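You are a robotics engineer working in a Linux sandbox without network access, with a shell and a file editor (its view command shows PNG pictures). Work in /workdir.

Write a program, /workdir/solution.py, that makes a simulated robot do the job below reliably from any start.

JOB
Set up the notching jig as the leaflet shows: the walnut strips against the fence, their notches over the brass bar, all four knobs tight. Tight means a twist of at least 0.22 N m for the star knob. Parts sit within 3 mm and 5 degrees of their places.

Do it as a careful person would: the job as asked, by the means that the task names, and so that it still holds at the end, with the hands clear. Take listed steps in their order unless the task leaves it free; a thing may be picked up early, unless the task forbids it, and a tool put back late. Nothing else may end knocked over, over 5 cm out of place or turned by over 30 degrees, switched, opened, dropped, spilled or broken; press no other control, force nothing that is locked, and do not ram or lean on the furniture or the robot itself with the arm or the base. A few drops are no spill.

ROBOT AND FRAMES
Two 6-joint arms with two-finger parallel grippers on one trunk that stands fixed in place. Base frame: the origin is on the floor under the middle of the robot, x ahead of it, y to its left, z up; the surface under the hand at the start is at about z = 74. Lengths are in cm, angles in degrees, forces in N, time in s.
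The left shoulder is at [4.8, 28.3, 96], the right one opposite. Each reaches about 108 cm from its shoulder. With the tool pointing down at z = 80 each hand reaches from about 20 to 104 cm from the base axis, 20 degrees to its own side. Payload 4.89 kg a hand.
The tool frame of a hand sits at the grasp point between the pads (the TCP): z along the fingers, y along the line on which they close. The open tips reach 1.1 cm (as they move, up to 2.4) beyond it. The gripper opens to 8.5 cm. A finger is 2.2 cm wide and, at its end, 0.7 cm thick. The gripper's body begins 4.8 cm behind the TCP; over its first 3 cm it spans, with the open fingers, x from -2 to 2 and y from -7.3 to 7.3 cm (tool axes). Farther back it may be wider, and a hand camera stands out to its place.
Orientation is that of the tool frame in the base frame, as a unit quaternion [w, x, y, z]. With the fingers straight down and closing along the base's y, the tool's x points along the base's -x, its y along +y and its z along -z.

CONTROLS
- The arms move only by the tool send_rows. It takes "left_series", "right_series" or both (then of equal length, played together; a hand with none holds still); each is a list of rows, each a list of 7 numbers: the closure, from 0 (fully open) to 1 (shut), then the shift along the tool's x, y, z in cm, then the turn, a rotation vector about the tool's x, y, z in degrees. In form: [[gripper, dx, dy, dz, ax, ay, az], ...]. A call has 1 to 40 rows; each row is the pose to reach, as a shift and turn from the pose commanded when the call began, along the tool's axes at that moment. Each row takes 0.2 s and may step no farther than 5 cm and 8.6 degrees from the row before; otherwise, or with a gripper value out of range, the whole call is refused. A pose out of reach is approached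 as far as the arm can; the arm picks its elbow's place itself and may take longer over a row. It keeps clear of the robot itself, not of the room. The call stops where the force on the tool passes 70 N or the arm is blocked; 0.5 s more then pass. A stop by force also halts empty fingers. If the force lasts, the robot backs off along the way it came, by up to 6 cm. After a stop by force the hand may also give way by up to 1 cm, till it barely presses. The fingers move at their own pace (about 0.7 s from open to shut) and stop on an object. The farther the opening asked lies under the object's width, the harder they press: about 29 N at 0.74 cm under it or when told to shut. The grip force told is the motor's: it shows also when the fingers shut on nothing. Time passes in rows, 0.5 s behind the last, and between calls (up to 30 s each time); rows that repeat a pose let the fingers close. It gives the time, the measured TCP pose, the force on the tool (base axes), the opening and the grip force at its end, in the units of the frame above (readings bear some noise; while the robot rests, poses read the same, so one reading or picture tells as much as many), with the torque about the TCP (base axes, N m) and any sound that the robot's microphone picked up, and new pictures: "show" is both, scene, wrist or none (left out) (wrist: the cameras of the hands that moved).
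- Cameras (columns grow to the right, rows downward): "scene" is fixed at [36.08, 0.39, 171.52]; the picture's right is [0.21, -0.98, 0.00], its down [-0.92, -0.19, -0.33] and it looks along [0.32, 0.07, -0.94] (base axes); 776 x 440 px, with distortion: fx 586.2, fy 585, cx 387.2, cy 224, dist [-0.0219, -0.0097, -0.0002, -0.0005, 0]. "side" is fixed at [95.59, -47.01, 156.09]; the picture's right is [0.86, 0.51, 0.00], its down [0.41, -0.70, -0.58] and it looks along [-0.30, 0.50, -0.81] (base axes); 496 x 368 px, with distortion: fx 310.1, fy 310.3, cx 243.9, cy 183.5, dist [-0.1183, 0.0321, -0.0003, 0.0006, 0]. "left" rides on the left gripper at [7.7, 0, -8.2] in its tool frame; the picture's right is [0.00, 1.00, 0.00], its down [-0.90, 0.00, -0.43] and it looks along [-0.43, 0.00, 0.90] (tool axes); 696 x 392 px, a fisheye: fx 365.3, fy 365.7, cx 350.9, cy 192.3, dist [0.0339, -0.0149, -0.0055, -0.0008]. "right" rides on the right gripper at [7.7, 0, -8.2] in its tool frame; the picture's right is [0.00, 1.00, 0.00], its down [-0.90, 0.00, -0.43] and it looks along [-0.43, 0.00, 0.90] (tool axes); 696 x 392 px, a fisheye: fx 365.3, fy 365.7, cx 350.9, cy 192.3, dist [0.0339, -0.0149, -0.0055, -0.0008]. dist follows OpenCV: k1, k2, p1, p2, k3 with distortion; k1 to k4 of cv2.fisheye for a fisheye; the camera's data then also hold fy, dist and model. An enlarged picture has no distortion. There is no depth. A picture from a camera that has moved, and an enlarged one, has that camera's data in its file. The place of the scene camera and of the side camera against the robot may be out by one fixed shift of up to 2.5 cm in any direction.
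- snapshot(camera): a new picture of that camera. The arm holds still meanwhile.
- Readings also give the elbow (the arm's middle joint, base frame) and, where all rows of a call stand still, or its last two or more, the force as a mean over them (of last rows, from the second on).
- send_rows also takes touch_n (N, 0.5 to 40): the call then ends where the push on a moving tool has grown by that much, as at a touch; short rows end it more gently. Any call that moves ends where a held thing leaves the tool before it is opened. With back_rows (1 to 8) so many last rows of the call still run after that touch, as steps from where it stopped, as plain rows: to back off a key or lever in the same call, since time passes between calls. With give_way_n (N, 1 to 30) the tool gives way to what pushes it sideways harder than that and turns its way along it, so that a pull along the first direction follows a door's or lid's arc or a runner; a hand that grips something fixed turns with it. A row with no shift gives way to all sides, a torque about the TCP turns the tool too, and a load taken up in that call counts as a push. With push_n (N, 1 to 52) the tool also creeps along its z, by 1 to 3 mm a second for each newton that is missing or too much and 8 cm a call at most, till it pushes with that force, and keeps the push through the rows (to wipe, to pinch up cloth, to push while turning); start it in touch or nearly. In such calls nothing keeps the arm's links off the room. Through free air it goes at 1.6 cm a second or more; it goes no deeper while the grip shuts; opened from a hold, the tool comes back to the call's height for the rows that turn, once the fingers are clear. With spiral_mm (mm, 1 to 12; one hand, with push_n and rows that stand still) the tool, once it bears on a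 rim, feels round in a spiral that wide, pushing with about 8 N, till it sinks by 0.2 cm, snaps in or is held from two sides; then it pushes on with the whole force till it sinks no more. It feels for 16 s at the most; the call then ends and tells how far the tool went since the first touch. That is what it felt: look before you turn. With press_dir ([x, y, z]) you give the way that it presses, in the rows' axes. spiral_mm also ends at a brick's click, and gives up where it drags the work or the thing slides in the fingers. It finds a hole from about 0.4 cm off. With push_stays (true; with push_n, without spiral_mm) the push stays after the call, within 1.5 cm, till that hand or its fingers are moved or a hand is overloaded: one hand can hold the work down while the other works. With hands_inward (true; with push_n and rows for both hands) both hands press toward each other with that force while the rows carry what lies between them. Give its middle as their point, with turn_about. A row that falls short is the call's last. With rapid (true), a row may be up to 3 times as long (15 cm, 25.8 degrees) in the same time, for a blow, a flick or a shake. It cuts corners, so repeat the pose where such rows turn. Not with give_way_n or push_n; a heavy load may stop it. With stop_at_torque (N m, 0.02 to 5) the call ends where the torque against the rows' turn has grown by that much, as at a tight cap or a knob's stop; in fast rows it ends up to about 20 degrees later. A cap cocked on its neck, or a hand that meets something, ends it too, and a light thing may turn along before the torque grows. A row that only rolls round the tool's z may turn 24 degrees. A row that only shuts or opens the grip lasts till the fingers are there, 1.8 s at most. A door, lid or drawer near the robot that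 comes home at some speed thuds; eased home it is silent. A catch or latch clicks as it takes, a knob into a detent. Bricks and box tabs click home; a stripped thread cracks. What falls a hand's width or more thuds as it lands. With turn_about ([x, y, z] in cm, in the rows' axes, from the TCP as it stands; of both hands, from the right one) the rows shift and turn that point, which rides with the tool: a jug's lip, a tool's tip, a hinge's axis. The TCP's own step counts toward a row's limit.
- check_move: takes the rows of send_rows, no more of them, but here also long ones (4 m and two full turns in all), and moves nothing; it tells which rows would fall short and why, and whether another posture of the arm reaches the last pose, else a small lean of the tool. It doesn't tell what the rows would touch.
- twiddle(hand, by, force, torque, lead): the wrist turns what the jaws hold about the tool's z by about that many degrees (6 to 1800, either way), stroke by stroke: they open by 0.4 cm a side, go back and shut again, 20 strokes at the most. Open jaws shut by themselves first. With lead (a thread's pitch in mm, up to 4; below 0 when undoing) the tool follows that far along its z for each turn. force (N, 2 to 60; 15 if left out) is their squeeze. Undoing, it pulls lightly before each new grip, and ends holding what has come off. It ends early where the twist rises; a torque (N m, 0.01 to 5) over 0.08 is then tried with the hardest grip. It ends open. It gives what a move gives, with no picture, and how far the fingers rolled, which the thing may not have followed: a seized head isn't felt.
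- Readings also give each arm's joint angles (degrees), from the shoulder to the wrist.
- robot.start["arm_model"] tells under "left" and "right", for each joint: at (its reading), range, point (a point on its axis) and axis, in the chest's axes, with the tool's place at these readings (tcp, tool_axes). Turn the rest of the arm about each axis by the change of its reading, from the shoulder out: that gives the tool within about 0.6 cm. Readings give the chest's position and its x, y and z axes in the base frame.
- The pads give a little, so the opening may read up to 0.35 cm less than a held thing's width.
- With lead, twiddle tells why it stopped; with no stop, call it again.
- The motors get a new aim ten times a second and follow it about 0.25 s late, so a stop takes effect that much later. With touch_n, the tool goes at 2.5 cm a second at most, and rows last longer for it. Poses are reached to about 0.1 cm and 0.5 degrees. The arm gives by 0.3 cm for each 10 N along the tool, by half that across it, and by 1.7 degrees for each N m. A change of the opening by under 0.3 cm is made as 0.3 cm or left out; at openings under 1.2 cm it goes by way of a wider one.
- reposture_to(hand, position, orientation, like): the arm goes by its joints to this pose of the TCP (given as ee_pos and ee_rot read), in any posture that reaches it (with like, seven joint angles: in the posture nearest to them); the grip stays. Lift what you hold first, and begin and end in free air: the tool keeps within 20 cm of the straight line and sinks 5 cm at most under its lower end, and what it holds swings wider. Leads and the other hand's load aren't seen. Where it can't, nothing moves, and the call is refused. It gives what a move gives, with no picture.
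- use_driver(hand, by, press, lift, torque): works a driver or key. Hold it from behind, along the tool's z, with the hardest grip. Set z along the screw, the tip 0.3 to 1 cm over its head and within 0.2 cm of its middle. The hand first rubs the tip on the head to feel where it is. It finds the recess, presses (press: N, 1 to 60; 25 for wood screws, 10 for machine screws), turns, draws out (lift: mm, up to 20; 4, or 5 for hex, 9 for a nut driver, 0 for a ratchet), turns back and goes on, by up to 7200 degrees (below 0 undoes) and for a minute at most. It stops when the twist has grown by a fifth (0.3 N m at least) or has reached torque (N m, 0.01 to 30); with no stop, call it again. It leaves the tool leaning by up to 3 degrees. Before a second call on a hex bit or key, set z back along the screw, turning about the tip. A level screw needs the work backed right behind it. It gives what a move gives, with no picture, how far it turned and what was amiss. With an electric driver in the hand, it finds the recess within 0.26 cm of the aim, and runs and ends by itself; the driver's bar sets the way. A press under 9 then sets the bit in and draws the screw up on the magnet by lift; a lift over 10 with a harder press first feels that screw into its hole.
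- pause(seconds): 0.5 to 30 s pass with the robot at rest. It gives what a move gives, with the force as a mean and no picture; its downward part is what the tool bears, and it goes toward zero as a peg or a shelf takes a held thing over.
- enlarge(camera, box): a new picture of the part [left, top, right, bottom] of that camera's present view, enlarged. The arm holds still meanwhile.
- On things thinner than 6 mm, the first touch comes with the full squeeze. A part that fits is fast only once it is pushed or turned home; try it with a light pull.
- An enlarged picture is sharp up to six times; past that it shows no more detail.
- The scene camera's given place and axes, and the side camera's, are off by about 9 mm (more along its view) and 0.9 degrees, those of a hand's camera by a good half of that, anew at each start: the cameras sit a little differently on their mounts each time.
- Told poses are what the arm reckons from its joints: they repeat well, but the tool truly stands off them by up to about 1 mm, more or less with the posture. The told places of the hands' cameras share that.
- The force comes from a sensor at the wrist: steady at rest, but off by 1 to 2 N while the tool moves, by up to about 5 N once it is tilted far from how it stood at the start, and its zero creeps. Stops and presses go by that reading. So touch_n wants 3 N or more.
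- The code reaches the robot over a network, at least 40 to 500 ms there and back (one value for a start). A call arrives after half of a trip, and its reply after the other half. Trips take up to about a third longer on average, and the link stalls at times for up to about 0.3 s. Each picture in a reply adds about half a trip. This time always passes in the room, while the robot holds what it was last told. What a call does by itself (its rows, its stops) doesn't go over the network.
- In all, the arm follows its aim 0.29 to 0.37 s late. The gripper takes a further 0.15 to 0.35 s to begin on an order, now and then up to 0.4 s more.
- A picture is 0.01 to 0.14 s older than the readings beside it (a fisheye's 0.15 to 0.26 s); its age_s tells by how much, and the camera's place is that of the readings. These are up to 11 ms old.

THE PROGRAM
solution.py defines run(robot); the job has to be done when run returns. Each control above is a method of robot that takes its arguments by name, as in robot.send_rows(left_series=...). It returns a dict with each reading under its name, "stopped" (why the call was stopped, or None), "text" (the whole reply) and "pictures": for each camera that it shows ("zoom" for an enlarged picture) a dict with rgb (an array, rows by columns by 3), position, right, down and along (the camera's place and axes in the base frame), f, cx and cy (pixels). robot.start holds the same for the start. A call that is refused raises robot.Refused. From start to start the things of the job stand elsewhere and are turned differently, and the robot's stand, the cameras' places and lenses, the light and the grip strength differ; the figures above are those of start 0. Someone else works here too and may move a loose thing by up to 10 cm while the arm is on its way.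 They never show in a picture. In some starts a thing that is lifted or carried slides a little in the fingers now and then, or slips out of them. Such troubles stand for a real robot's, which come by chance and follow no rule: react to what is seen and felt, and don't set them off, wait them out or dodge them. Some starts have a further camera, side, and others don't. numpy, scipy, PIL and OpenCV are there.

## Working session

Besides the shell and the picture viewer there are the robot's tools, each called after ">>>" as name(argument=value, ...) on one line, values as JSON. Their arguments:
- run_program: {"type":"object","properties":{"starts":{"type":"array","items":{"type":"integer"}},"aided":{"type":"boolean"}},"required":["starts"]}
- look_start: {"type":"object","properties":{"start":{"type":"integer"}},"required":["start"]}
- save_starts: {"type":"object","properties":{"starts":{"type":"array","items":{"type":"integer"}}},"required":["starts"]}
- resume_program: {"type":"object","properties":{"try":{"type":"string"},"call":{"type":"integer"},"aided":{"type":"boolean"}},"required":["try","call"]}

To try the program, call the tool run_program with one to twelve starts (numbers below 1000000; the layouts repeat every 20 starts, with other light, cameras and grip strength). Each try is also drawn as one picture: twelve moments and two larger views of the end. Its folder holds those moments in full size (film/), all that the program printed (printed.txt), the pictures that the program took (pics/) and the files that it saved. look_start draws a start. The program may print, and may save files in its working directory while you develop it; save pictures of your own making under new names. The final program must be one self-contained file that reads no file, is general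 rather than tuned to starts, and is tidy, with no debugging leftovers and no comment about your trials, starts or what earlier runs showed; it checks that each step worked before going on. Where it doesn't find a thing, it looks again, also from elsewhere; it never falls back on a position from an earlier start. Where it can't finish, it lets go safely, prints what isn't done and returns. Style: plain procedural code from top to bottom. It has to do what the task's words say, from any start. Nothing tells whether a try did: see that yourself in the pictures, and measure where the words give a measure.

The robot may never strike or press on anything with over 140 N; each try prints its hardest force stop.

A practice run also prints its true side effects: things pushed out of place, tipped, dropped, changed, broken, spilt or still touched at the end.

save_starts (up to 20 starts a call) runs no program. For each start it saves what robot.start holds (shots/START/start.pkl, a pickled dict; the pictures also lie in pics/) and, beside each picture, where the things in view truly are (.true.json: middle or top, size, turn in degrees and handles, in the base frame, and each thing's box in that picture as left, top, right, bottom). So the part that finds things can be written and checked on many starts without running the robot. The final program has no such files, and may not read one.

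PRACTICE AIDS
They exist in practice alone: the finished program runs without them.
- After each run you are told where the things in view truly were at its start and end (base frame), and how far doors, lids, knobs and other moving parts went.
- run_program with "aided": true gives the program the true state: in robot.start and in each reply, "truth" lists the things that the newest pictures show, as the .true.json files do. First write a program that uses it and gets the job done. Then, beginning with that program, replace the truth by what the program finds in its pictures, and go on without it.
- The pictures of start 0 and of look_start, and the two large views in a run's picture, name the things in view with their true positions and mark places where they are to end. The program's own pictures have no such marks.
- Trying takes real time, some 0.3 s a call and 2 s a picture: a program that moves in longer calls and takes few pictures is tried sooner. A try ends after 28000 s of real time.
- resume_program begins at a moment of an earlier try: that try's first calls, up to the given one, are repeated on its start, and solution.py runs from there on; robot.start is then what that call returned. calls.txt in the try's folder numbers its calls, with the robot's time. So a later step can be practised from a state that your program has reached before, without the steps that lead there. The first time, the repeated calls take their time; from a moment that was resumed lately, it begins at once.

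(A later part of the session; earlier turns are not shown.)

```bash
cd /workdir; cat src/d_pick.py src/dev.py src/exp.py
```

```text
# ---------------------------------------------------------------- picking up

# Width and height of each part where it is gripped, and how far the fingers reach down its sides.
SECTION = {"fence": (4.2, 3.2), "bar": (0.6, 1.7), "strip": (0.7, 2.0), "arm": (2.4, 1.2), "knob": (3.5, 2.4)}
GRIP_DEPTH = {"fence": 2.5, "bar": 0.72, "strip": 1.15, "arm": 1.15, "knob": 1.4}
# Where along a part it may be gripped; and where, if it is to be passed on, by the giving and the taking hand.
GRIP_OFFSETS = {"fence": (0, -2.5, 2.5), "bar": (0, -1.4, 1.4), "strip": (-4,), "arm": (0, -1.3, 1.3), "knob": (0,)}
PASS_OFFSETS = {"fence": (2.5, -2.5), "bar": (1.8, -1.8), "strip": (2.5, -2.5), "arm": (3.0, -0.8)}
KNOB_TIPS = 3.9
SLACK = 1.2


def quarter_turns(kind, pose):
    """By how many quarter turns the part has fallen over."""
    return int(pose[1][2, 2] < 0.9) if kind == "knob" else int(np.round(roll_of(pose) / 90))


def section(kind, quarters):
    if kind == "knob" and quarters:
        return KNOB_TIPS, KNOB_TIPS
    return SECTION[kind][::-1] if quarters % 2 else SECTION[kind]


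def top_face(kind, pose, quarters):
    """The frame of the face that is on top after so many quarter turns of the part."""
    middle = chain(pose, (-SECTION[kind][1] / 2 * UP, turn(-90 * quarters, 0, 0)))
    return chain(middle, level(section(kind, quarters)[1] / 2 * UP))


def grip_pose(kind, pose, offset=0.0, quarters=0, yaw=0.0):
    width, height = section(kind, quarters)
    above = tip_depth(width) - min(GRIP_DEPTH[kind], height + 0.2)
    return chain(top_face(kind, pose, quarters), (np.array([offset, 0, above]), turn_z(yaw) @ FINGERS_DOWN))


def backed_off(grip, distance):
    return grip[0] - distance * grip[1][:, 2], grip[1]


def squared(kind, pose):
    """The pose that a part which leans sideways comes to as the fingers shut on it."""
    quarters = quarter_turns(kind, pose)
    foot = place_points(top_face(kind, pose, quarters), -section(kind, quarters)[1] * UP)
    back = turn((90 * quarters - roll_of(pose)) * pose[1][:, 0])
    return foot + back @ (pose[0] - foot), back @ pose[1]


def standing_grips(kind, pose):
    for yaw in range(0, 360, SYMMETRY[kind]):
        named = squared(kind, (pose[0], pose[1] @ turn_z(yaw)))
        for offset in GRIP_OFFSETS[kind]:
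            yield named, grip_pose(kind, named, offset)


def passing_grips(hand, kind, pose):
    """Grips on a fallen part that leave its top, or else a side, turned toward the other hand."""
    named = squared(kind, pose)
    for offset in PASS_OFFSETS[kind][:1 if kind == "arm" else 2]:
        for yaw in (0, 180):
            grip = grip_pose(kind, named, offset, quarter_turns(kind, pose), yaw)
            if SIDE[hand] * named[1][:, 2] @ grip[1][:, 1] < 0.5:
                yield named, grip


def tilting_grips(pose):
    """Grips on the tips of a fallen knob from which tilting the hand, camera upward, brings its top up."""
    axis, tips = pose[1][:, 2], middle_of("knob", pose)
    tips[2] = max(tips[2] - 0.8, bottom_of("knob", pose) + 0.45)
    yaws = [np.degrees(np.arctan2(-axis[1], -axis[0]))] if axis[2] > -0.95 else heading(pose[1]) + np.arange(30, 360, 60)
    for yaw in yaws:
        yield pose, backed_off((tips, pointing_down(yaw, -15)), tip_depth(KNOB_TIPS))


def clutter(view, grip, opening):
    """How much of the room that the open fingers need shows something else than the bare table (0 to 1)."""
    tips = backed_off(grip, 0.5 - tip_depth(opening))
    points, shades, _ = plan_view(view, tips[0], 8, 0.2)
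    tint = shades[..., 0] - shades[..., 1]
    room = [(x, side * (opening / 2 + y), 0) for x in np.linspace(-1.4, 1.4, 7)
            for y in np.linspace(0, 1.5, 5) for side in (1, -1)]
    cells = np.round((place_points(tips, room) - points[0, 0]) / 0.2).astype(int)
    return ramp(tint[cells[:, 0], cells[:, 1]] - np.percentile(tint, 15), 0.05, 0.12).mean()


def grips(hand, kind, pose, view, opening):
    """The ways to grip the part, the easiest first, as (the tool's pose, the part's pose in the hand)."""
    if not quarter_turns(kind, pose):
        ways = standing_grips(kind, pose)
    else:
        ways = tilting_grips(pose) if kind == "knob" else passing_grips(hand, kind, pose)
    middle, options = wrist_middle(hand, pose[0]), []
    for named, grip in ways:
        held = chain(inverse(grip), named)
        twist = wrap(heading(grip[1]) - middle)
        grip = grip[0], turn_z(np.clip(twist, -171, 171) - twist) @ grip[1]
        awry = abs(twist - away_from_leaflet(pose[0]))
        options.append((clutter(view, grip, opening) + abs(held[0][0]) / 25 + awry / 1000 + (awry > 100), grip, held))
    return [option[1:] for option in sorted(options, key=lambda option: option[0])]


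def holds(hand, width):
    return abs(gap(hand) - width) < 0.1 * width + 0.2


def take(hand, kind, pose, views):
    """Shuts the fingers on the part; gives its pose in the hand."""
    width, height = section(kind, quarter_turns(kind, pose))
    skew = 0 if kind == "knob" else abs(wrap(roll_of(pose), 90))
    opening = width + SLACK + 2 * height * np.sin(np.radians(skew))
    S["last seen"] = middle_of(kind, pose)
    for grip, held in grips(hand, kind, pose, views[0], opening)[:3]:
        above = backed_off(grip, GRIP_DEPTH[kind] + 3)
        if not venture(hand, raised(above, max(0, S["table"] + 11 - above[0][2])), above, opening=opening):
            continue
        view = close_up(hand, middle_of(kind, pose) if RADIUS[kind] < 10 else grip[0], RADIUS[kind] + 1)
        share = fit_resting(kind, pose, [view])[1]
        report("still", kind, pose, share, view)  #dev
        if share < 0.3:
            raise Failed("the %s is no longer where it was seen" % kind)
        move(hand, grip, step=0.4, touch_n=4)
        short = (grip[0] - tool(hand)[0]) @ grip[1][:, 2]
        if short < 0.55:
            break
        move(hand, above)
    else:
        S["awkward"].append(S["last seen"])
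        raise Failed("there is no room for the fingers round the %s" % kind)
    if short > 0.15:
        move(hand, backed_off(tool(hand), 0.1))
    set_fingers(hand, 0)
    if not holds(hand, width):
        S["awkward"].append(S["last seen"])
        raise Failed("the fingers missed the %s" % kind)
    S["held"] = hand, tool(hand)
    return held[0] + (grip[0] - tool(hand)[0]) @ grip[1][:, 2] * UP, held[1]


def lift(hand, kind, distance):
    """Draws the part up; lets go of it if it hangs on to something heavier."""
    nudge(hand, 0.35 * UP, rest=1)
    start = tool(hand)
    if move(hand, raised(start, distance), step=0.5, touch_n=6):
        move(hand, raised(start, -0.3), step=0.3, touch_n=15)
        S["held"] = None
        S["awkward"].append(S["last seen"])
        raise Failed("the %s does not come free" % kind)


def let_go(hand, slack=SLACK):
    set_fingers(hand, min(FULL_GAP, gap(hand) + slack))
    if S["held"] and S["held"][0] == hand:
        S["held"] = None
    clear = backed_off(tool(hand), 4)
    move(hand, clear, raised(clear, max(0, S["table"] + 12 - clear[0][2])), step=2)


def put_down():
    """Sets the held part down at the place that was noted for it, and lets go."""
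    hand, place = S["held"]
    travel(hand, raised(place, 1.2), S["table"] + 13, step=2.5)
    move(hand, raised(place, -0.5), step=0.3, touch_n=4)
    let_go(hand)


def free_hands():
    """Puts down what is still held, opens the fingers and lifts both hands clear."""
    if S["held"] and gap(S["held"][0]) < 0.3:
        S["last seen"], S["held"] = tool(S["held"][0])[0], None
    for hand in HANDS:
        if tool(hand)[0][2] < S["table"] + 16 and not (S["held"] and S["held"][0] == hand):
            let_go(hand)
            park(hand)
    if S["held"]:
        put_down()


# ---------------------------------------------------------------- setting a fallen part upright

# The board's front edge stays free, and serves as a level place to set things down on.
CLEAR_SPOT = (-5.6, 0, 0)


def note_place(hand, kind, held, rotation):
    """Notes the tool's pose, turned like this, at which the held part rests on the board's front edge."""
    part = chain((np.zeros(3), rotation), held)
    middle = middle_of(kind, part)
    S["last seen"] = on_board(*CLEAR_SPOT)[0]
    S["held"] = hand, (S["last seen"] - (middle[0], middle[1], bottom_of(kind, part)), rotation)


def pass_over(giver, kind, held):
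    """Passes the part to the other hand, which takes it a quarter turn nearer to upright."""
    taker = OTHER[giver]
    leaning = {hand: turn(-45 * SIDE[hand], 0, 0) @ FINGERS_DOWN for hand in HANDS}
    middle = middle_of(kind, chain((np.zeros(3), leaning[giver]), held))
    travel(giver, (on_board(-13, 0, 8)[0] - middle, leaning[giver]), S["table"] + 13, step=2.5, rest=2)
    part = chain(tool(giver), held)
    offset = PASS_OFFSETS[kind][int(chain(inverse(part), tool(giver))[0][0] > 0)]
    quarters, grip = max(((quarters, grip_pose(kind, part, offset, quarters, yaw))
                          for quarters in range(4) for yaw in (0, 180)),
                         key=lambda option: np.sum(option[1][1] * leaning[taker]))
    width = section(kind, quarters)[0]
    travel(taker, backed_off(grip, 7), S["table"] + 16, opening=width + 2 * SLACK)
    if move(taker, grip, step=0.5, touch_n=5) and np.linalg.norm(tool(taker)[0] - grip[0]) > 0.4:
        raise Failed("the %s hand does not get round the %s" % (taker, kind))
    set_fingers(taker, 0)
    if not holds(taker, width):
        raise Failed("the %s hand missed the %s" % (taker, kind))
    note_place(taker, kind, chain(inverse(grip), part), pointing_down(heading(S["board"][1]) - 90 * SIDE[taker]))
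    let_go(giver)
    park(giver)


def pick_up(kind, found):
    """Lifts the part that was found, or else any such part, after setting it upright if it has fallen over.
    Gives the hand and the part's pose in it."""
    for _ in range(5):
        hand, pose, views = found or locate(kind)
        held = take(hand, kind, pose, views)
        lift(hand, kind, 1.7)
        if not quarter_turns(kind, pose):
            return hand, held
        if kind == "knob":
            tilt = min(np.degrees(np.arccos(max(pose[1][2, 2], -1))), 77)
            note_place(hand, kind, held, pointing_down(-168 * SIDE[hand], tilt - 15))
        else:
            pass_over(hand, kind, held)
        put_down()
        S["seen"][kind].insert(0, (1.0, S["last seen"]))
        found = None
    raise Failed("the %s does not stay upright" % kind)


# ======== dev
import time, pickle, os, traceback
np.set_printoptions(precision=2, suppress=True, linewidth=200)
_print=print
_LOGF=[]
def print(*a,**k):
    if not _LOGF: _LOGF.append(open('log.txt','w'))
    _print(*a,file=_LOGF[0],flush=True)
def say(*a):
    print(*a); _print(*a)
_call=call
VERB=[True]
def call(name, **a):
    r=_call(name, **a)
    S['n']=S.get('n',0)+1; S['clock']=r.get('clock',S.get('clock'))
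    if 'truth' in r and r.get('pictures'): S['truth']=r['truth']
    if name not in('snapshot','enlarge','check_move') and VERB[0]:
        h=a.get('hand') or ('left' if 'left_series' in a else 'right')
        o={k:v for k,v in a.items() if not k.endswith('series') and k!='hand'}
        extra=[l for l in r['text'].split('\n') if not l.startswith(('clock','left_','right_','chest','left joints','right joints'))]
        p,R=tool(h)
        print(f"  #{S['n']} {r.get('clock')} {name[:4]} {h[0]} {o or ''} p{p} y{heading(R):.1f} l{lean(R):.1f} F{force(h)} T{S['now'][h+'_torque']} g{gap(h)}/{S['now'][h+'_finger_force']}", ' | '.join(extra).replace('the force on the tool changed by as much as was asked; the commanded pose now lies on the row','TOUCH').replace('s line, as far along as the tool got','')[:400])
    return r
_mv=make_view
def make_view(c,p):
    v=_mv(c,p); v['n']=S.get('n',0); return v
def truth(name,t=None): return [x for x in (t or S.get('truth') or S['robot'].start['truth']) if name in x['name']]
def tell(name='',cam='scene'):
    call('snapshot',camera=cam)
    for x in truth(name): print('   TRUE',x['name'],x['centre'],x['yaw'],x['tilt'],{k:v for k,v in x.items() if k not in('name','centre','size','yaw','tilt','foot_top_z','box')} or '')
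def fp(p): return f"{p[0]} y{heading(p[1]):.2f} t{turn_vector(turn_z(-heading(p[1]))@p[1])[:2]}"
def draw(view,kind,pose,name,blocks=()):
    im=view['rgb'].copy(); s=visible_samples(view,kind,pose,blocks)
    if len(s):
        q=project(view,place_points(pose,s[:,0])); f,n,c=find_edges(view,pose,s,3)
        for a,b,k in zip(q,f,c): cv2.circle(im,tuple(int(t) for t in np.round(a*8)),10,(0,80,255) if k>5 and np.linalg.norm(a-b)<1.5 else (255,0,0),-1,cv2.LINE_AA,3)
    cv2.imwrite(name+'.jpg',im[...,::-1])
def save_state(name='state'):
    pickle.dump({k:v for k,v in S.items() if k not in('robot',)},open(name+'.pkl','wb'))
def load_state(path):
    st=pickle.load(open(path,'rb')); now=S['now']; S.update(st); S['now']=now
    for h in HANDS:
        if S['now'][h+'_finger_force']<5: S['closure'][h]=float(np.clip(1-gap(h)/8.5,0,1))
        else: S['closure'][h]=1.0
def resume(robot,path):
    S.clear(); S.update(pickle.load(open(path,'rb'))); S['robot']=robot
    call('pause',seconds=0.5)
def nearest_truth(kind,pose):
    c=[p for k,p in map(true_pose,S.get('truth') or []) if k==kind]
    if not c: return ''
    p=min(c,key=lambda p:np.linalg.norm(p[0]-pose[0]))
    return f"ERR{pose[0]-p[0]} {wrap(heading(pose[1])-heading(p[1]),SYMMETRY[kind]):.0f}"
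def debug_stop():
    S['troubles']=S.get('troubles',0)+1
    for h in HANDS:
        if tool(h)[0][2]<100: cv2.imwrite(f"t{S['n']:03d}_{h}.jpg",snapshot(h)['rgb'][...,::-1])
    cv2.imwrite(f"t{S['n']:03d}_scene.jpg",snapshot('scene')['rgb'][...,::-1])
    for x in S.get('truth') or []:
        if true_pose(x)[0]: print('   TRUE',x['name'][:12],x['centre'],x['yaw'],x['tilt'] or '')
    if S['troubles']>MAXT[0]: raise KeyboardInterrupt
MAXT=[7]
def report(tag,kind,pose,share,view,ref=None,blocks=(),extra=''):
    print(f"{tag} #{S['n']} {kind} {fp(pose)} q={share:.2f}", ('d='+fp(chain(inverse(ref),pose))) if ref is not None else '', np.round(extra,2) if extra!='' else '', nearest_truth(kind,pose) if kind else '')
    if view is not None: draw(view,kind,pose,f"d{view['n']:03d}_{tag}_{kind}",blocks)
def true_pose(t):
    n=t['name']; c=np.array(t['centre'],float); y=t['yaw']
    if 'board' in n: return 'board',level(c-(0,0,1.3),y+90)
    if 'fence' in n: return 'fence',level(c+(0,0,1.6),y)
    if 'bar' in n and 'brass' in n: return 'bar',level(c+(0,0,.85),y+90)
    if 'walnut' in n: return 'strip',level(c+(0,0,1),y)
    if 'knob' in n: return 'knob',level(c+(0,0,1.2),y+30)
    if 'hold-down' in n:
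        R=turn_z(y+90)@turn(0,t['tilt'],0); return 'arm',(c+R@[-.5,0,1.6],R)
    return None,None
def run(robot):
    start_up(robot); i=-1
    try:
        get_bearings()
        survey(NEAR_SPOTS, STANDING)
        for i,(name,*step) in enumerate(STEPS):
            save_state(f'state{i}'); print('STEP',i,name,'after call',S['n'],'clock',S.get('clock'))
            do_step(*step)
        for h in HANDS: park(h)
        say('DONE troubles',S.get('troubles',0))
    except KeyboardInterrupt: say('ABORT at',i)
    except Failed as e: say('FAILED at',i,e)
    except Exception: say(traceback.format_exc())
```

```bash
cd /workdir; cat src/e_place.py; cat tools/stat.py; cat src/exp_drop.py.txt; ls runs
```

```text
# ---------------------------------------------------------------- putting in place

IN_HAND = (0.6, 0.1, 0.3, 0.7, 4, 0.7)
# How far above its seat a part first meets the stud, slot or bar that takes it, and how far if it is taken.
MEETS = {"fence": STUD_TOP, "bar": 0.9, "strip": 0.8, "arm": STUD_TOP - 2.0, "knob": 1.4}
TAKEN = {"fence": 0.3, "bar": 0.2, "strip": 0.3, "arm": 0.3, "knob": 1.0}
HOVER = {"fence": STUD_TOP + 0.5, "bar": 4.2, "strip": 2.3, "arm": 3.1, "knob": 2.6}
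HEIGHT = {"fence": 3.2, "bar": 1.7, "strip": 2.0, "arm": 3.2, "knob": 2.4}


def measure_hold(hand, kind, held):
    """The part's pose in the hand, which may have changed on the way."""
    if not holds(hand, SECTION[kind][0]):
        raise Failed("the %s is no longer in the hand" % kind)
    part = chain(tool(hand), held)
    views = [close_up(hand, place_points(part, (-8 if kind == "strip" else 0, 0, 0)), RADIUS[kind])]
    if kind == "fence":
        other = OTHER[hand]
        travel(other, (on_board(8.6, 21 * SIDE[other], 16)[0], pointing_down(0)), S["table"] + 18, rest=2)
        views.append(close_up(other, on_board(5.6, 11.2 * SIDE[other], 6)[0], 8))
        views[-1]["blocks"] += finger_blocks(hand)
        park(other)
    slides = [(x, z, pitch) for pitch in (0, -7, 7, -15, 15) for x in (0, -0.7, 0.7) for z in (0, 0.6)]
    guesses = [chain(tool(hand), chain((np.array([x, 0, z]), turn(0, pitch, 0)), held)) for x, z, pitch in slides]
    pose, share = best_fit(kind, guesses, views, IN_HAND, 0.88, axes=tool(hand)[1])
    report("held", kind, pose, share, views[-1], part)  #dev
    if share < 0.55:
        raise Failed("it is not to be seen how the %s lies in the hand" % kind)
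    return chain(inverse(tool(hand)), pose)


def board_is_still_there(hand, kind, held):
    """Refines the board's pose from where the hand is; tells whether it lies as it did."""
    view = snapshot(hand)
    blocks = blocks_of(kind, chain(tool(hand), held), 0.6) + placed_blocks()
    board, share = fit("board", S["board"], [view], (0.04, 0.04, 0.01, 0.02, 0.02, 0.15), (0.12, 0.08, 0.05), blocks)
    report("hover", "board", board, share, view, S["board"], blocks)  #dev
    if share > 0.7:
        set_board(board)
    return share > 0.7


def holding_at(held, spot, height):
    """The tool's pose at which the part is so high above its spot: x, y, z and yaw on the board."""
    return chain(raised(on_board(*spot), height), inverse(held))


def height_above(hand, held, spot):
    return chain(tool(hand), held)[0][2] - on_board(*spot)[0][2]


def sink(hand, kind, held, spot):
    """Lowers the part, feeling round wherever it catches; tells whether it went into its place."""
    way = [height for height in (MEETS[kind] + 0.3, -0.3) if height < height_above(hand, held, spot)]
    move(hand, *[holding_at(held, spot, height) for height in way], step=0.3, touch_n=4)
    for _ in range(5):
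        report("lowered", "", chain(inverse(on_board(*spot)), chain(tool(hand), held)), 0, None)  #dev
        if not TAKEN[kind] < height_above(hand, held, spot) < MEETS[kind] + 0.3:
            break
        send(hand, [[closure(hand), 0, 0, 0, 0, 0, 0]] * 3, push_n=8, spiral_mm=2)
    return height_above(hand, held, spot) < TAKEN[kind]


def seat(hand, kind, held, spot):
    """Carries the part over its spot and lowers it into it; gives its pose in the hand."""
    def hover():
        goal = holding_at(held, spot, HOVER[kind])
        clear = holding_at(held, spot, 6.3 + HEIGHT[kind] - spot[2])[0][2]
        travel(hand, goal, max(clear, goal[0][2]), step=2.5, rest=2)

    hover()
    for attempt in range(3):
        if attempt == 1 or not board_is_still_there(hand, kind, held):
            look_at_board(hand, (kind, held))
            hover()
        held = measure_hold(hand, kind, held)
        move(hand, holding_at(held, spot, HOVER[kind]))
        if sink(hand, kind, held, spot):
            return held
        lift(hand, kind, HOVER[kind] - height_above(hand, held, spot))
    raise Failed("the %s does not go into its place" % kind)


def in_place(view, kind, pose, blocks):
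    """Whether the picture shows the part within 3 mm and 5 degrees of this pose."""
    found, share = fit(kind, pose, [view], (0.3, 0.3, 0.02, 0.1, 0.1, 4), (0.3, 0.15, 0.08, 0.05), blocks)
    off = chain(inverse(pose), found)
    report("check", kind, found, share, view, pose, blocks, extra=looks_like(kind, [view], found, blocks))  #dev
    return (share > 0.45 and np.linalg.norm(off[0]) < 0.3 and (kind == "knob" or abs(heading(off[1])) < 5)
            and looks_like(kind, [view], found, blocks) > 0.35)


def confirm(hand, kind, spot):
    """Looks whether the part sits at its spot, and if so notes it as placed."""
    S["placed"].append((kind, on_board(*spot)))
    try:
        move(hand, opening=FULL_GAP)
        view = look_at_board(hand)
    finally:
        S["placed"].pop()
    if not in_place(view, kind, on_board(*spot), placed_blocks()):
        return False
    S["placed"].append((kind, on_board(*spot)))
    return True


def left_at(kind, spot):
    """Looks whether a part has been left in its spot, or on the way into it; gives it as locate does, or None."""
    hand = hand_for(on_board(*spot)[0])
    move(hand, opening=FULL_GAP)
    view = look_at_board(hand)
    x, y, z, yaw = spot
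    guesses = [on_board(x + slide, y, z + height, yaw + twist) for height in np.arange(0, MEETS[kind] + 0.1, 0.35)
               for slide in (np.arange(0, 3.6, 0.5) if kind == "strip" else (0,))
               for twist in ((0, -20, 20) if kind in ("knob", "arm") else (0,))]
    return examine(hand, kind, guesses, view)


def is_taken(kind, found, spot, reach):
    """Whether the part that was found has gone down into its spot, give or take the reach along the board's x."""
    if not found or quarter_turns(kind, found[1]):
        return False
    return np.all(np.abs(from_board(found[1][0]) - spot[:3]) < (reach, 0.4, TAKEN[kind]))


# ---------------------------------------------------------------- the steps
# Each step gets the part's spot and, on a later attempt, what was found there. It tells whether the part is in place.

THREAD_PITCH = 0.125
TIGHT = 0.35


def put_fence(spot, found):
    hand, held = pick_up("fence", found)
    spot = (*spot[:3], -90 * SIDE[hand])
    seat(hand, "fence", held, spot)
    let_go(hand)
    return confirm(hand, "fence", spot)


def put_bar(spot, found):
    hand, held = pick_up("bar", found)
    seat(hand, "bar", held, spot)
    let_go(hand)
    return confirm(hand, "bar", spot)


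def put_arm(spot, found):
    hand, held = pick_up("arm", found)
    seat(hand, "arm", held, spot)
    let_go(hand)
    return confirm(hand, "arm", spot)


def regrip_knob(hand):
    """Opens the fingers, turns them back by four lobes and shuts them again."""
    rows = [[closure(hand, SECTION["knob"][0] + SLACK), 0, 0, 0, 0, 0, 0]] + rolling(hand, -240)
    send(hand, rows + [rows[-1], [closure(hand, 0)] + rows[-1][1:]])
    if not 3.2 < gap(hand) < 4.2:
        raise Failed("the knob is no longer between the fingers")


def start_thread(hand, held, stud, yaw):
    """Gives the knob a third of a turn on its stud, lets go of it and turns the fingers back."""
    height = from_board(chain(tool(hand), held)[0])[2]
    move(hand, *[chain(on_board(*stud, height - 0.05, yaw - angle), inverse(held)) for angle in (30, 60, 90, 120)])
    S["held"] = None
    set_fingers(hand, SECTION["knob"][0] + SLACK)
    send(hand, rolling(hand, -240))


def tighten(hand, seated):
    """Runs the knob between the open fingers down stroke by stroke and tightens it; gives its turn on the board."""
    set_fingers(hand, 0)
    for _ in range(16):
        if send(hand, rolling(hand, 240, sink=THREAD_PITCH * 240 / 360), stop_at_torque=0.12):
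            break
        regrip_knob(hand)
    else:
        raise Failed("the knob turns without coming down")
    for _ in range(3):
        if send(hand, rolling(hand, 44, step=2), stop_at_torque=TIGHT):
            break
        regrip_knob(hand)
    else:
        raise Failed("the knob does not get tight")
    view = close_up(hand, tool(hand)[0], RADIUS["knob"] + 1)
    guesses = [level(seated + height * UP, heading(tool(hand)[1])) for height in (0, 0.35, 0.7)]
    knob, share = best_fit("knob", guesses, [view], (0.08, 0.08, 0.4, 0.2, 0.2, 8))
    report("tight", "knob", knob, share, view, guesses[0])  #dev
    if share < 0.5 or knob[0][2] > seated[2] + 0.3:
        raise Failed("the knob binds before it is down")
    return heading(knob[1]) - heading(S["board"][1])


def put_knob(spot, found):
    stud, seat_height = spot[:2], spot[2]
    threaded = is_taken("knob", found, spot, 0.4)
    hand, held = (found[0], None) if threaded else pick_up("knob", found)
    yaw = wrist_middle(hand, on_board(*spot)[0]) - heading(S["board"][1])
    if threaded:
        yaw += wrap(heading(found[1][1]) - heading(S["board"][1]) - yaw, SYMMETRY["knob"])
        grip = grip_pose("knob", on_board(*stud, from_board(found[1][0])[2], yaw + 120))
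        if not venture(hand, raised(grip, 5), grip, opening=SECTION["knob"][0] + SLACK):
            raise Failed("the fingers do not get round the knob")
    else:
        start_thread(hand, seat(hand, "knob", held, (*stud, seat_height, yaw)), stud, yaw)
        move(hand, grip_pose("knob", on_board(*stud, seat_height + 0.6, yaw + 120)), rest=1)
    yaw = tighten(hand, on_board(*spot)[0])
    let_go(hand, 1.4)
    return confirm(hand, "knob", (*stud, seat_height, yaw))


def push_strip(hand, home):
    """Slides the strip along the bar toward the fence, with a finger on either side of the bar."""
    def at(x, z=tip_depth(5) + 0.2):
        return chain(on_board(x, 0, z), (np.zeros(3), FINGERS_DOWN))

    travel(hand, at(-2.4, tip_depth(5) + 2.5), S["board"][0][2] + 8, opening=5)
    if move(hand, at(-2.4), step=0.5, touch_n=4):
        raise Failed("something is in the way in front of the strips")
    move(hand, at(home - 1.25), step=0.3, touch_n=3)
    report("pushed", "", chain(inverse(S["board"]), tool(hand)), 0, None)  #dev
    move(hand, at(home - 2.0), at(home - 2.0, 10), step=2)


def put_strip(spot, found):
    """Sets the strip on the bar where there is room for the fingers, and pushes it up to those before it."""
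    if is_taken("strip", found, spot, 4):
        hand = found[0]
    else:
        hand, held = pick_up("strip", found)
        seat(hand, "strip", held, (*spot[:3], -90 * SIDE[hand]))
        let_go(hand, 0.6)
    home = 3.15 - SECTION["strip"][0] * sum(kind == "strip" for kind, _ in S["placed"])
    for _ in range(2):
        push_strip(hand, home)
        if confirm(hand, "strip", (home, *spot[1:])):
            return True
    return False


# The leaflet's steps: what is put where (x, y, z and yaw on the board), and how.
STEPS = ([("the fence", "fence", (5.6, 0, 3.2, 90), put_fence)]
         + [("a knob on the fence", "knob", (*stud, 5.6, 0), put_knob) for stud in FENCE_STUDS]
         + [("the brass bar", "bar", (0.4, 0, 0.8, 0), put_bar)]
         + [("strip %d" % number, "strip", (-0.4, 0, 2.0, 90), put_strip) for number in (1, 2, 3, 4)]
         + [("a hold-down arm", "arm", (*stud, 3.2, 0), put_arm) for stud in ARM_STUDS]
         + [("a knob on a hold-down arm", "knob", (*stud, 5.6, 0), put_knob) for stud in ARM_STUDS])


def do_step(kind, spot, put):
    S["last seen"] = None
    for attempt in range(6):
        try:
            found = None
            if attempt:
                free_hands()
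                found = left_at(kind, spot)
                if S["last seen"] is not None:
                    S["seen"][kind].insert(0, (1.0, S["last seen"]))
            if put(spot, found):
                return
            print("The %s is not in its place yet." % kind)
        except Failed as trouble:
            print("Trouble: %s." % trouble)
            debug_stop()  #dev
    raise Failed("six attempts came to nothing")


def start_up(robot):
    cameras = robot.start["pictures"]
    S.clear()
    S.update({"robot": robot, "now": dict(robot.start), "table": 74.0, "board": None, "placed": [], "held": None,
              "lens": {}, "mount": {}, "seen": {kind: [] for kind in STANDING}, "awkward": [],
              "closure": {hand: 0.0 for hand in HANDS}, "shift": {hand: np.zeros(3) for hand in HANDS},
              "correction": {camera: np.zeros(6) for camera in cameras},
              "camera shift": {camera: np.zeros(3) for camera in cameras}})
    for hand in HANDS:
        S["lens"][hand] = make_view(hand, cameras[hand])
        S["mount"][hand] = chain(inverse(tool(hand)), S["lens"][hand]["told"])
import sys,re,glob,collections,numpy as np
Q=collections.defaultdict(list); low=collections.defaultdict(list); odd=[]
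for f in sorted(glob.glob(f'/workdir/runs/{sys.argv[1]}_start*/log.txt')):
    s=f.split('_start')[1].split('/')[0]; kind=None; seq=[]
    for l in open(f):
        m=re.match(r'(look|held|check|tight|hover|board|calibrated) #(\d+) (\w+) .* q=([\d.]+)',l)
        if m:
            tag,n,k,q=m.groups(); q=float(q)
            if tag=='look':
                e=re.search(r'ERR\[([^\]]*)\]',l); c=float(re.search(r'q=[\d.]+ +\[ *([\d.]+)',l).group(1))
                err=np.array(e.group(1).split(),float) if e else np.zeros(3)
                q=min(q,c)
                if np.linalg.norm(err[:2])>1.5: tag='FALSElook'
                elif abs(err[2])>0.3 or np.linalg.norm(err[:2])>0.3: odd.append(f'{s}#{n} {k} err{err} q{q}')
            if tag=='held':
                kind=k; d=re.search(r'd=\[([^\]]*)\] y(\S+) t\[([^\]]*)\]',l)
                a=np.array(d.group(1).split(),float); t=np.array(d.group(3).split(),float)
                if np.abs(a).max()>0.3 or np.abs(t).max()>2.5: odd.append(f'{s}#{n} held {k} d{a} t{t} q{q}')
                seq=[]; low[k].append(seq)
            Q[tag,k].append((q,s,n))
        m=re.match(r'lowered #\d+ +\[([^\]]*)\]',l)
        if m: seq.append(round(float(m.group(1).split()[2]),1))
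        if l.startswith(('Trouble','The ','FAILED','ABORT','Trace')): odd.append(s+' '+l.strip()[:150])
for k,v in sorted(Q.items()):
    v.sort(reverse=k[0].startswith('FALSE')); print(*k,len(v),' '.join(f'{q:.2f}@{s}#{n}' for q,s,n in v[:4]),'med',np.median([a[0] for a in v]).round(2))
for k,v in low.items(): print(k,len(v),[x for x in v if len(x)!=1])
print('\n'.join(odd))
def run(robot):
    start_up(robot); VERB[0]=False
    cases=[]
    try:
        seed=int(abs(robot.start['left_ee_pos'][0]*1000+robot.start['right_ee_pos'][1]*100))+1
        rng=np.random.default_rng(seed)
        get_bearings()
        T=[t for t in robot.start['truth'] if true_pose(t)[0]]
        out=[]
        def record(hand,kind,near):
            v=overview(hand,near)
            c=[u for u in S['truth'] if true_pose(u)[0]==kind]
            if not c: return None
            u=min(c,key=lambda u:np.linalg.norm(np.array(u['centre'])-near))
            p=np.array(u['centre'],float)+rng.uniform(-.3,.3,3); vs=[v]
            for yaw in (-50,50):
                move(hand,viewpoint(hand,p,16+0.7*RADIUS[kind],yaw,0,5),rest=2)
                vs.append(close_up(hand,p,RADIUS[kind]+1))
            for w in vs: w.pop('smooth')
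            cases.append((kind,hand,near,u,vs))
            return u
        for t in T:
            kind=true_pose(t)[0]
            if kind=='board': continue
            hand=hand_for(np.array(t['centre']))
            t=record(hand,kind,np.array(t['centre'],float))
            for rep in range(2):
                if not t: break
                pose=true_pose(t)[1]
                hand=hand_for(pose[0])
                mid=wrist_middle(hand,pose[0])
                names=[(pose[0],pose[1]@turn_z(a)) for a in range(0,360,SYMMETRY[kind])]
                named=min(names,key=lambda p:abs(wrap(heading(p[1])-mid)))
                if abs(wrap(heading(named[1])-mid))>171: break
                grip=grip_pose(kind,named,GRIP_OFFSETS[kind][0])
                try:
                    travel(hand,backed_off(grip,4),87,opening=OPENING[kind]); move(hand,grip,step=1,touch_n=5); set_fingers(hand,0)
                    move(hand,backed_off(tool(hand),rng.uniform(4,7)),step=1.5)
                    if rep or kind!='strip': move(hand,(tool(hand)[0],tool(hand)[1]@turn(rng.uniform(-30,30),0,0)))
                    set_fingers(hand,WIDTH[kind]+0.3)
                except Failed as e: pass
                t=record(hand,kind,pose[0])
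                if not t: out.append(kind+' lost'); break
                out.append(f"{kind[0]}{t['tilt']}")
                if t['tilt']>(22 if kind=='arm' else 3): break
        say(' '.join(out))
    except KeyboardInterrupt: say('ABORT')
    except Failed as e: say('FAILED',e,out)
    except Exception: say(traceback.format_exc())
    S['cases']=cases; save_state('cases')
002_start0
003_start0
004_start0
005_start0
006_start0
007_start0
008_start0
009_start0
010_start0
011_start0
012_start0
012_start1
012_start2
012_start3
012_start4
012_start5
012_start6
012_start7
012_start8
012_start9
013_start0
013_start1
013_start3
014_start0
014_start1
014_start3
015_start0
015_start1
015_start3
016_start0
016_start1
016_start3
017_start0
017_start1
017_start2
017_start3
017_start5
017_start8
018_start0
018_start3
018_start7
019_start21
019_start24
019_start26
019_start27
019_start29
020_start4
020_start40
020_start41
020_start42
020_start43
020_start45
020_start48
020_start6
020_start64
020_start66
020_start7
020_start9
```

>>> run_program(starts=[4,40], aided=true)

```text
start 4: the program ran to its end; ended at 1087 s after 430 calls; force stops 0; side effects: none; picture: runs/021_start4/film.png
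truly, at the start (base frame, cm): notching board middle [65.5, -2.2, 77.3], turned -90.0 degrees; pine fence middle [49.1, 1.2, 75.6], turned -84.0 degrees; brass index bar middle [41.7, 27.0, 74.8], turned -65.0 degrees; walnut strip middle [64.5, 29.2, 75.7], turned 0.0 degrees; walnut strip middle [64.5, 25.6, 75.7], turned 0.0 degrees; walnut strip middle [64.5, 22.0, 75.7], turned 0.0 degrees; walnut strip middle [64.5, 18.4, 75.7], turned 0.0 degrees; hold-down arm middle [47.3, -30.6, 74.8], turned 38.0 degrees; hold-down arm middle [50.5, -20.4, 74.8], turned 72.0 degrees; star knob middle [64.7, -28.5, 75.2], turned -15.0 degrees; star knob middle [71.2, -35.6, 75.2], turned -27.0 degrees; star knob middle [75.8, -26.2, 75.2], turned -73.0 degrees; star knob middle [88.7, -31.3, 75.2], turned -87.0 degrees; corner peg middle [56.7, -58.0, 76.2], turned -90.0 degrees; corner peg middle [61.2, -58.0, 76.2], turned -90.0 degrees; corner peg middle [65.7, -58.0, 76.2], turned -90.0 degrees
truly, at the end (base frame, cm): notching board middle [65.3, -2.4, 77.3], turned -90.0 degrees; pine fence middle [70.9, -2.4, 77.6], turned -90.0 degrees; brass index bar middle [65.7, -2.4, 76.0], turned -90.0 degrees; walnut strip middle [66.3, -2.3, 77.0], turned -90.0 degrees; walnut strip middle [68.5, -2.4, 77.0], turned -90.0 degrees; walnut strip middle [67.7, -2.4, 77.0], turned -90.0 degrees; walnut strip middle [67.0, -2.3, 77.0], turned -90.0 degrees; hold-down arm middle [63.8, -9.6, 77.6], turned -90.0 degrees; hold-down arm middle [63.8, 4.8, 77.6], turned -90.0 degrees; star knob middle [70.9, 8.8, 80.4], turned -8.0 degrees; star knob middle [63.3, -9.6, 80.4], turned -93.0 degrees; star knob middle [70.9, -13.6, 80.4], turned -86.0 degrees; star knob middle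 [63.3, 4.8, 80.4], turned -139.0 degrees; corner peg middle [56.7, -58.0, 76.2], turned -90.0 degrees; corner peg middle [61.2, -58.0, 76.2], turned -90.0 degrees; corner peg middle [65.7, -58.0, 76.2], turned -90.0 degrees
DONE troubles 0

start 40: the program ran to its end; ended at 1536 s after 658 calls; force stops 0; side effects: none; picture: runs/021_start40/film.png
truly, at the start (base frame, cm): notching board middle [69.5, 2.9, 77.3], turned -90.0 degrees; pine fence middle [54.9, 3.2, 75.6], turned -93.0 degrees; brass index bar middle [48.7, 25.8, 74.8], turned 139.0 degrees; walnut strip middle [69.5, 34.2, 75.7], turned 0.0 degrees; walnut strip middle [69.5, 30.6, 75.7], turned 0.0 degrees; walnut strip middle [69.5, 27.0, 75.7], turned 0.0 degrees; walnut strip middle [69.5, 23.4, 75.7], turned 0.0 degrees; hold-down arm middle [61.8, -24.4, 75.6], turned -147.0 degrees; hold-down arm middle [47.9, -10.2, 74.8], turned 14.0 degrees; star knob middle [83.5, -22.6, 75.2], turned -47.0 degrees; star knob middle [71.6, -22.5, 75.2], turned -89.0 degrees; star knob middle [77.0, -16.3, 75.2], turned 82.0 degrees; star knob middle [85.7, -30.7, 75.2], turned 58.0 degrees; leaflet middle [96.0, 3.6, 87.3], turned -88.0 degrees
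truly, at the end (base frame, cm): notching board middle [69.4, 2.8, 77.3], turned -90.0 degrees; pine fence middle [75.0, 2.8, 77.6], turned -90.0 degrees; brass index bar middle [48.7, 25.8, 74.8], turned 139.0 degrees; walnut strip middle [69.5, 34.2, 75.7], turned 0.0 degrees; walnut strip middle [69.5, 30.6, 75.7], turned 0.0 degrees; walnut strip middle [69.5, 27.0, 75.7], turned 0.0 degrees; walnut strip middle [69.5, 23.4, 75.7], turned 0.0 degrees; hold-down arm middle [61.8, -24.4, 75.6], turned -147.0 degrees; hold-down arm middle [47.9, -10.2, 74.8], turned 14.0 degrees; star knob middle [83.5, -22.6, 75.2], turned -47.0 degrees; star knob middle [75.1, 14.0, 80.4], turned -67.0 degrees; star knob middle [75.0, -8.4, 80.4], turned 37.0 degrees; star knob middle [85.7, -30.7, 75.2], turned 58.0 degrees; corner peg middle [61.7, -53.0, 76.2], turned -90.0 degrees
FAILED at 3 six attempts came to nothing
```

```bash
cd /workdir; grep -v '^  #' runs/021_start40/log.txt | grep -v TRUE | cut -c1-200 | sed -n 1,90p
```

```text
board_in [1.   0.76 0.69 0.6  0.53 0.55 0.55 0.52]
board_in [0.7  0.56 0.42 0.34 0.55 0.53 0.48 0.47]
calibrated #17 board [69.51  2.81 75.98] y-0.14 t[0. 0.] q=0.99   ERR[ 0.01 -0.09 -0.02] -0
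board_in [0.6  0.52 0.45 0.45 0.3  0.32 0.37 0.32]
calibrated #34 board [69.5   2.98 76.09] y-0.02 t[0. 0.] q=0.99   ERR[-0.    0.08  0.09] -0
seen fence [(0.73, [55.0, 3.0])]
seen bar [(0.31, [70.0, 3.0]), (0.29, [62.0, -21.0])]
seen strip []
seen arm [(0.68, [48.0, -10.0]), (0.57, [62.0, -24.0])]
seen knob [(0.75, [72.0, -23.0]), (0.75, [77.0, -16.0]), (0.72, [84.0, -23.0]), (0.54, [86.0, -30.0])]
STEP 0 the fence after call 45 clock 84.4
seen fence [(0.73, [55.0, 3.0])]
look #51 fence [54.94  3.26 77.28] y86.56 t[-0.1   0.02] q=0.94  [ 1.  -0.1] ERR[0.04 0.06 0.08] -0
still #53 fence [54.94  3.26 77.28] y86.56 t[-0.1   0.02] q=1.00   ERR[0.04 0.06 0.08] -0
hover #59 board [69.5   2.98 76.09] y-0.07 t[-0.  0.] q=1.00 d=[-0. -0.  0.] y-0.05 t[-0.  0.]  ERR[-0.    0.08  0.09] -0
held #63 fence [75.15  3.04 84.28] y90.08 t[0.71 0.11] q=0.97 d=[ 0.05  0.01 -0.03] y0.08 t[0.63 0.35]  ERR[0.05 0.04 0.08] 0
lowered #65  [-0.02  0.03 -0.05] y0.15 t[0.06 0.11] q=0.00   
board #70 board [69.49  2.98 76.09] y-0.11 t[-0. -0.] q=1.00 d=[-0.01 -0.   -0.  ] y-0.03 t[ 0. -0.]  ERR[-0.01  0.08  0.09] -0
check #70 fence [75.07  3.   79.27] y89.90 t[-0.03 -0.  ] q=0.96 d=[ 0.04  0.02 -0.01] y0.01 t[-0.03 -0.  ] 1.0 ERR[-0.03  0.1   0.07] -0
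STEP 1 a knob on the fence after call 70 clock 138.5
seen knob [(0.75, [72.0, -23.0]), (0.75, [77.0, -16.0]), (0.72, [84.0, -23.0]), (0.54, [86.0, -30.0])]
look #76 knob [ 71.59 -22.44  76.52] y61.29 t[0.74 0.89] q=0.89  [1.   0.74] ERR[-0.01  0.06  0.12] 0
still #78 knob [ 71.59 -22.44  76.52] y61.29 t[0.74 0.89] q=0.86   ERR[-0.01  0.06  0.12] 0
hover #84 board [69.49  2.96 76.09] y-0.12 t[-0. -0.] q=1.00 d=[ 0.   -0.01 -0.  ] y-0.02 t[-0. -0.]  ERR[-0.01  0.06  0.09] -0
held #85 knob [75.16 14.14 84.27] y31.11 t[ 0.69 -0.2 ] q=0.94 d=[ 0.04 -0.02 -0.08] y-0.10 t[ 0.41 -0.36]  ERR[ 0.06  0.14 -0.03] 0
lowered #87  [0.05 0.05 0.7 ] y0.10 t[-0.02  0.24] q=0.00   
tight #111 knob [75.16 14.21 81.59] y22.75 t[0.02 0.02] q=0.92 d=[ 0.07  0.04 -0.1 ] y-0.20 t[0.02 0.02]  ERR[ 0.16  0.11 -0.01] -0
board #116 board [69.44  2.99 76.09] y0.01 t[-0. -0.] q=1.00 d=[-0.05  0.03 -0.  ] y0.13 t[0. 0.]  ERR[0.04 0.09 0.09] 0
check #116 knob [75.04 14.21 81.68] y24.03 t[-0.    0.01] q=0.83 d=[ 0.01  0.01 -0.  ] y1.14 t[-0.    0.01] 0.8 ERR[0.04 0.11 0.08] 1
STEP 2 a knob on the fence after call 116 clock 267.4
seen knob [(0.75, [77.0, -16.0]), (0.72, [84.0, -23.0]), (0.54, [86.0, -30.0])]
look #122 knob [ 77.03 -16.25  76.51] y-8.60 t[-0.31  0.71] q=0.91  [ 1.   -0.31] ERR[0.03 0.05 0.11] -1
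still #124 knob [ 77.03 -16.25  76.51] y-8.60 t[-0.31  0.71] q=0.90   ERR[0.03 0.05 0.11] -1
hover #130 board [69.42  2.94 76.09] y-0.00 t[0. 0.] q=0.99 d=[-0.02 -0.06 -0.  ] y-0.02 t[0. 0.]  ERR[0.02 0.04 0.09] -0
held #131 knob [75.07 -8.23 84.16] y16.04 t[ 0.41 -0.8 ] q=0.95 d=[ 0.04  0.   -0.14] y-0.05 t[ 0.09 -0.64]  ERR[ 0.07  0.07 -0.04] 0
lowered #133  [0.06 0.01 1.21] y-0.38 t[0.21 0.27] q=0.00   
lowered #134  [ 0.04 -0.08  0.64] y0.09 t[0.33 0.25] q=0.00   
tight #158 knob [75.1  -8.34 81.6 ] y6.76 t[0.02 0.05] q=0.94 d=[ 0.07 -0.08 -0.09] y0.11 t[0.02 0.05]  ERR[ 0.1   0.06 -0.  ] -0
board #163 board [69.46  2.85 76.09] y-0.23 t[0. 0.] q=0.99 d=[ 0.04 -0.09  0.  ] y-0.23 t[0. 0.]  ERR[0.06 0.05 0.09] -0
check #163 knob [75.02 -8.37 81.68] y7.00 t[0.01 0.01] q=0.87 d=[-0.  0. -0.] y0.46 t[0.01 0.01] 0.79 ERR[0.02 0.03 0.08] -0
STEP 3 the brass bar after call 163 clock 415.3
seen bar [(0.31, [70.0, 3.0]), (0.29, [62.0, -21.0])]
seen bar [(0.4, [64.0, -20.0]), (0.38, [70.0, 2.0]), (0.33, [69.0, -2.0]), (0.32, [63.0, -26.0])]
look #189 bar [70.17 -0.81 76.34] y-0.35 t[29.8   0.12] q=0.31  [ 0.42 29.8 ] ERR[ 21.47 -26.61   0.69] -49
look #195 bar [69.6   3.27 76.87] y179.69 t[-31.09  -0.21] q=0.36  [  0.51 -31.09] ERR[ 20.9  -22.53   1.22] -49
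seen bar [(0.34, [63.0, -20.0]), (0.34, [62.0, -26.0]), (0.29, [65.0, -12.0]), (0.29, [40.0, -20.0])]
Trouble: no loose bar is to be seen.
board #230 board [69.44  2.85 76.08] y-0.24 t[ 0. -0.] q=1.00 d=[-0.02 -0.   -0.  ] y-0.01 t[ 0. -0.]  ERR[0.04 0.05 0.08] -0
look #234 bar [70.11  2.87 77.31] y-0.08 t[-0.36  0.09] q=0.26  [ 0.45 -0.36] ERR[ 21.41 -22.93   1.66] -49
seen bar []
seen bar [(0.46, [70.0, 2.0]), (0.39, [64.0, -20.0]), (0.34, [70.0, -5.0]), (0.32, [69.0, -2.0]), (0.3, [63.0, -26.0]), (0.29, [70.0, 10.0])]
look #256 bar [69.47  3.21 77.12] y-0.20 t[-0.13 -0.02] q=0.35  [ 0.49 -0.13] ERR[ 20.77 -22.59   1.47] -49
look #262 bar [71.12 -0.81 76.32] y-0.26 t[29.6 -0.1] q=0.31  [ 0.51 29.6 ] ERR[ 22.42 -26.61   0.67] -49
look #268 bar [70.05  2.48 76.84] y-0.27 t[-33.55   0.02] q=0.33  [  0.43 -33.55] ERR[ 21.35 -23.32   1.19] -49
seen bar [(0.36, [63.0, -20.0]), (0.33, [62.0, -26.0]), (0.29, [40.0, -20.0]), (0.28, [49.0, 26.0])]
look #298 bar [ 64.32 -20.8   75.21] y-84.00 t[  6.63 125.57] q=0.34  [ 0.5 91.4] ERR[ 15.62 -46.6   -0.44] 47
look #308 bar [ 37.56 -25.97  77.  ] y-0.22 t[30.24  0.76] q=0.24  [ 0.54 30.25] ERR[-11.14 -51.77   1.35] -49
look #317 bar [48.77 25.88 75.7 ] y49.36 t[-0.63  1.42] q=0.31  [ 0.39 -0.63] ERR[0.07 0.08 0.05] 0
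Trouble: no loose bar is to be seen.
board #325 board [69.44  2.86 76.08] y-0.23 t[0. 0.] q=1.00 d=[-0.    0.01 -0.  ] y0.01 t[0. 0.]  ERR[0.04 0.06 0.08] -0
look #329 bar [71.47  2.85 77.34] y-0.13 t[-0.03 -0.01] q=0.28  [ 0.52 -0.03] ERR[ 22.77 -22.95   1.69] -49
seen bar []
seen bar [(0.42, [70.0, 2.0]), (0.37, [63.0, -21.0]), (0.32, [63.0, -26.0]), (0.3, [70.0, -5.0])]
look #351 bar [ 62.53 -20.76  75.6 ] y-15.50 t[-59.84 -81.87] q=0.43  [  0.56 -90.5 ] ERR[ 13.83 -46.56  -0.05] -64
look #359 bar [69.47  3.2  77.06] y-0.17 t[-1.39  0.32] q=0.33  [ 0.52 -1.39] ERR[ 20.77 -22.6    1.41] -49
look #365 bar [69.53 -0.34 77.01] y-0.28 t[29.76  0.1 ] q=0.31  [ 0.53 29.76] ERR[ 20.83 -26.14   1.36] -49
seen bar [(0.36, [63.0, -20.0]), (0.32, [62.0, -26.0]), (0.3, [70.0, 3.0]), (0.3, [40.0, -20.0]), (0.29, [65.0, -11.0])]
look #397 bar [ 38.8  -26.4   76.22] y-0.08 t[0.04 0.17] q=0.21  [0.49 0.04] ERR[ -9.9  -52.2    0.57] -49
Trouble: no loose bar is to be seen.
board #406 board [69.44  2.87 76.08] y-0.26 t[0. 0.] q=1.00 d=[ 0.    0.01 -0.  ] y-0.02 t[ 0. -0.]  ERR[0.04 0.07 0.08] -0
look #410 bar [70.91  2.87 77.28] y-0.17 t[0.26 0.2 ] q=0.29  [0.51 0.26] ERR[ 22.21 -22.93   1.63] -49
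seen bar []
seen bar [(0.45, [70.0, 2.0]), (0.37, [64.0, -20.0]), (0.32, [63.0, -26.0]), (0.29, [70.0, -5.0])]
look #428 bar [70.2   2.78 76.26] y-0.26 t[29.76 -0.09] q=0.37  [ 0.48 29.76] ERR[ 21.5  -23.02   0.61] -49
look #436 bar [ 64.24 -20.75  75.54] y144.05 t[ 81.   -42.43] q=0.40  [ 0.52 88.86] ERR[ 15.54 -46.55  -0.11] -85
look #446 bar [69.9  -0.72 76.2 ] y179.78 t[-0.18 -0.06] q=0.37  [ 0.4  -0.18] ERR[ 21.2  -26.52   0.55] -49
seen bar [(0.41, [63.0, -20.0]), (0.34, [62.0, -26.0]), (0.29, [70.0, 3.0]), (0.28, [40.0, -20.0])]
look #478 bar [ 38.55 -26.09  78.35] y-0.12 t[0.18 0.16] q=0.19  [0.49 0.18] ERR[-10.15 -51.89   2.7 ] -49
Trouble: no loose bar is to be seen.
board #485 board [69.47  2.86 76.08] y-0.23 t[0.01 0.  ] q=1.00 d=[ 0.02 -0.01  0.  ] y0.03 t[0. 0.]  ERR[0.07 0.06 0.08] -0
look #489 bar [70.12  2.87 77.39] y-0.12 t[-0.44  0.28] q=0.28  [ 0.45 -0.44] ERR[ 21.42 -22.93   1.74] -49
seen bar []
seen bar [(0.52, [70.0, 2.0]), (0.39, [69.0, -2.0]), (0.36, [63.0, -21.0]), (0.31, [63.0, -26.0]), (0.31, [70.0, -5.0])]
look #509 bar [71.18  2.79 76.2 ] y-0.23 t[28.91  0.  ] q=0.33  [ 0.49 28.91] ERR[ 22.48 -23.01   0.55] -49
look #519 bar [ 64.24 -20.67  75.57] y88.09 t[87.86  1.42] q=0.41  [ 0.53 87.86] ERR[ 15.54 -46.47  -0.08] 39
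look #525 bar [ 61.74 -26.47  76.36] y-150.10 t[-69.81  67.73] q=0.33  [  0.52 -89.96] ERR[ 13.04 -52.27   0.71] -19
look #533 bar [69.87 -0.73 76.24] y179.76 t[-0.05  0.03] q=0.37  [ 0.4  -0.05] ERR[ 21.17 -26.53   0.59] -49
seen bar [(0.4, [63.0, -20.0]), (0.36, [40.0, -20.0]), (0.32, [62.0, -26.0])]
look #561 bar [ 41.99 -28.21  77.87] y89.18 t[28.13  0.94] q=0.32  [ 0.4  28.13] ERR[ -6.71 -54.01   2.22] 40
look #567 bar [ 39.08 -25.84  77.13] y-0.16 t[30.19  0.24] q=0.23  [ 0.49 30.19] ERR[ -9.62 -51.64   1.48] -49
```

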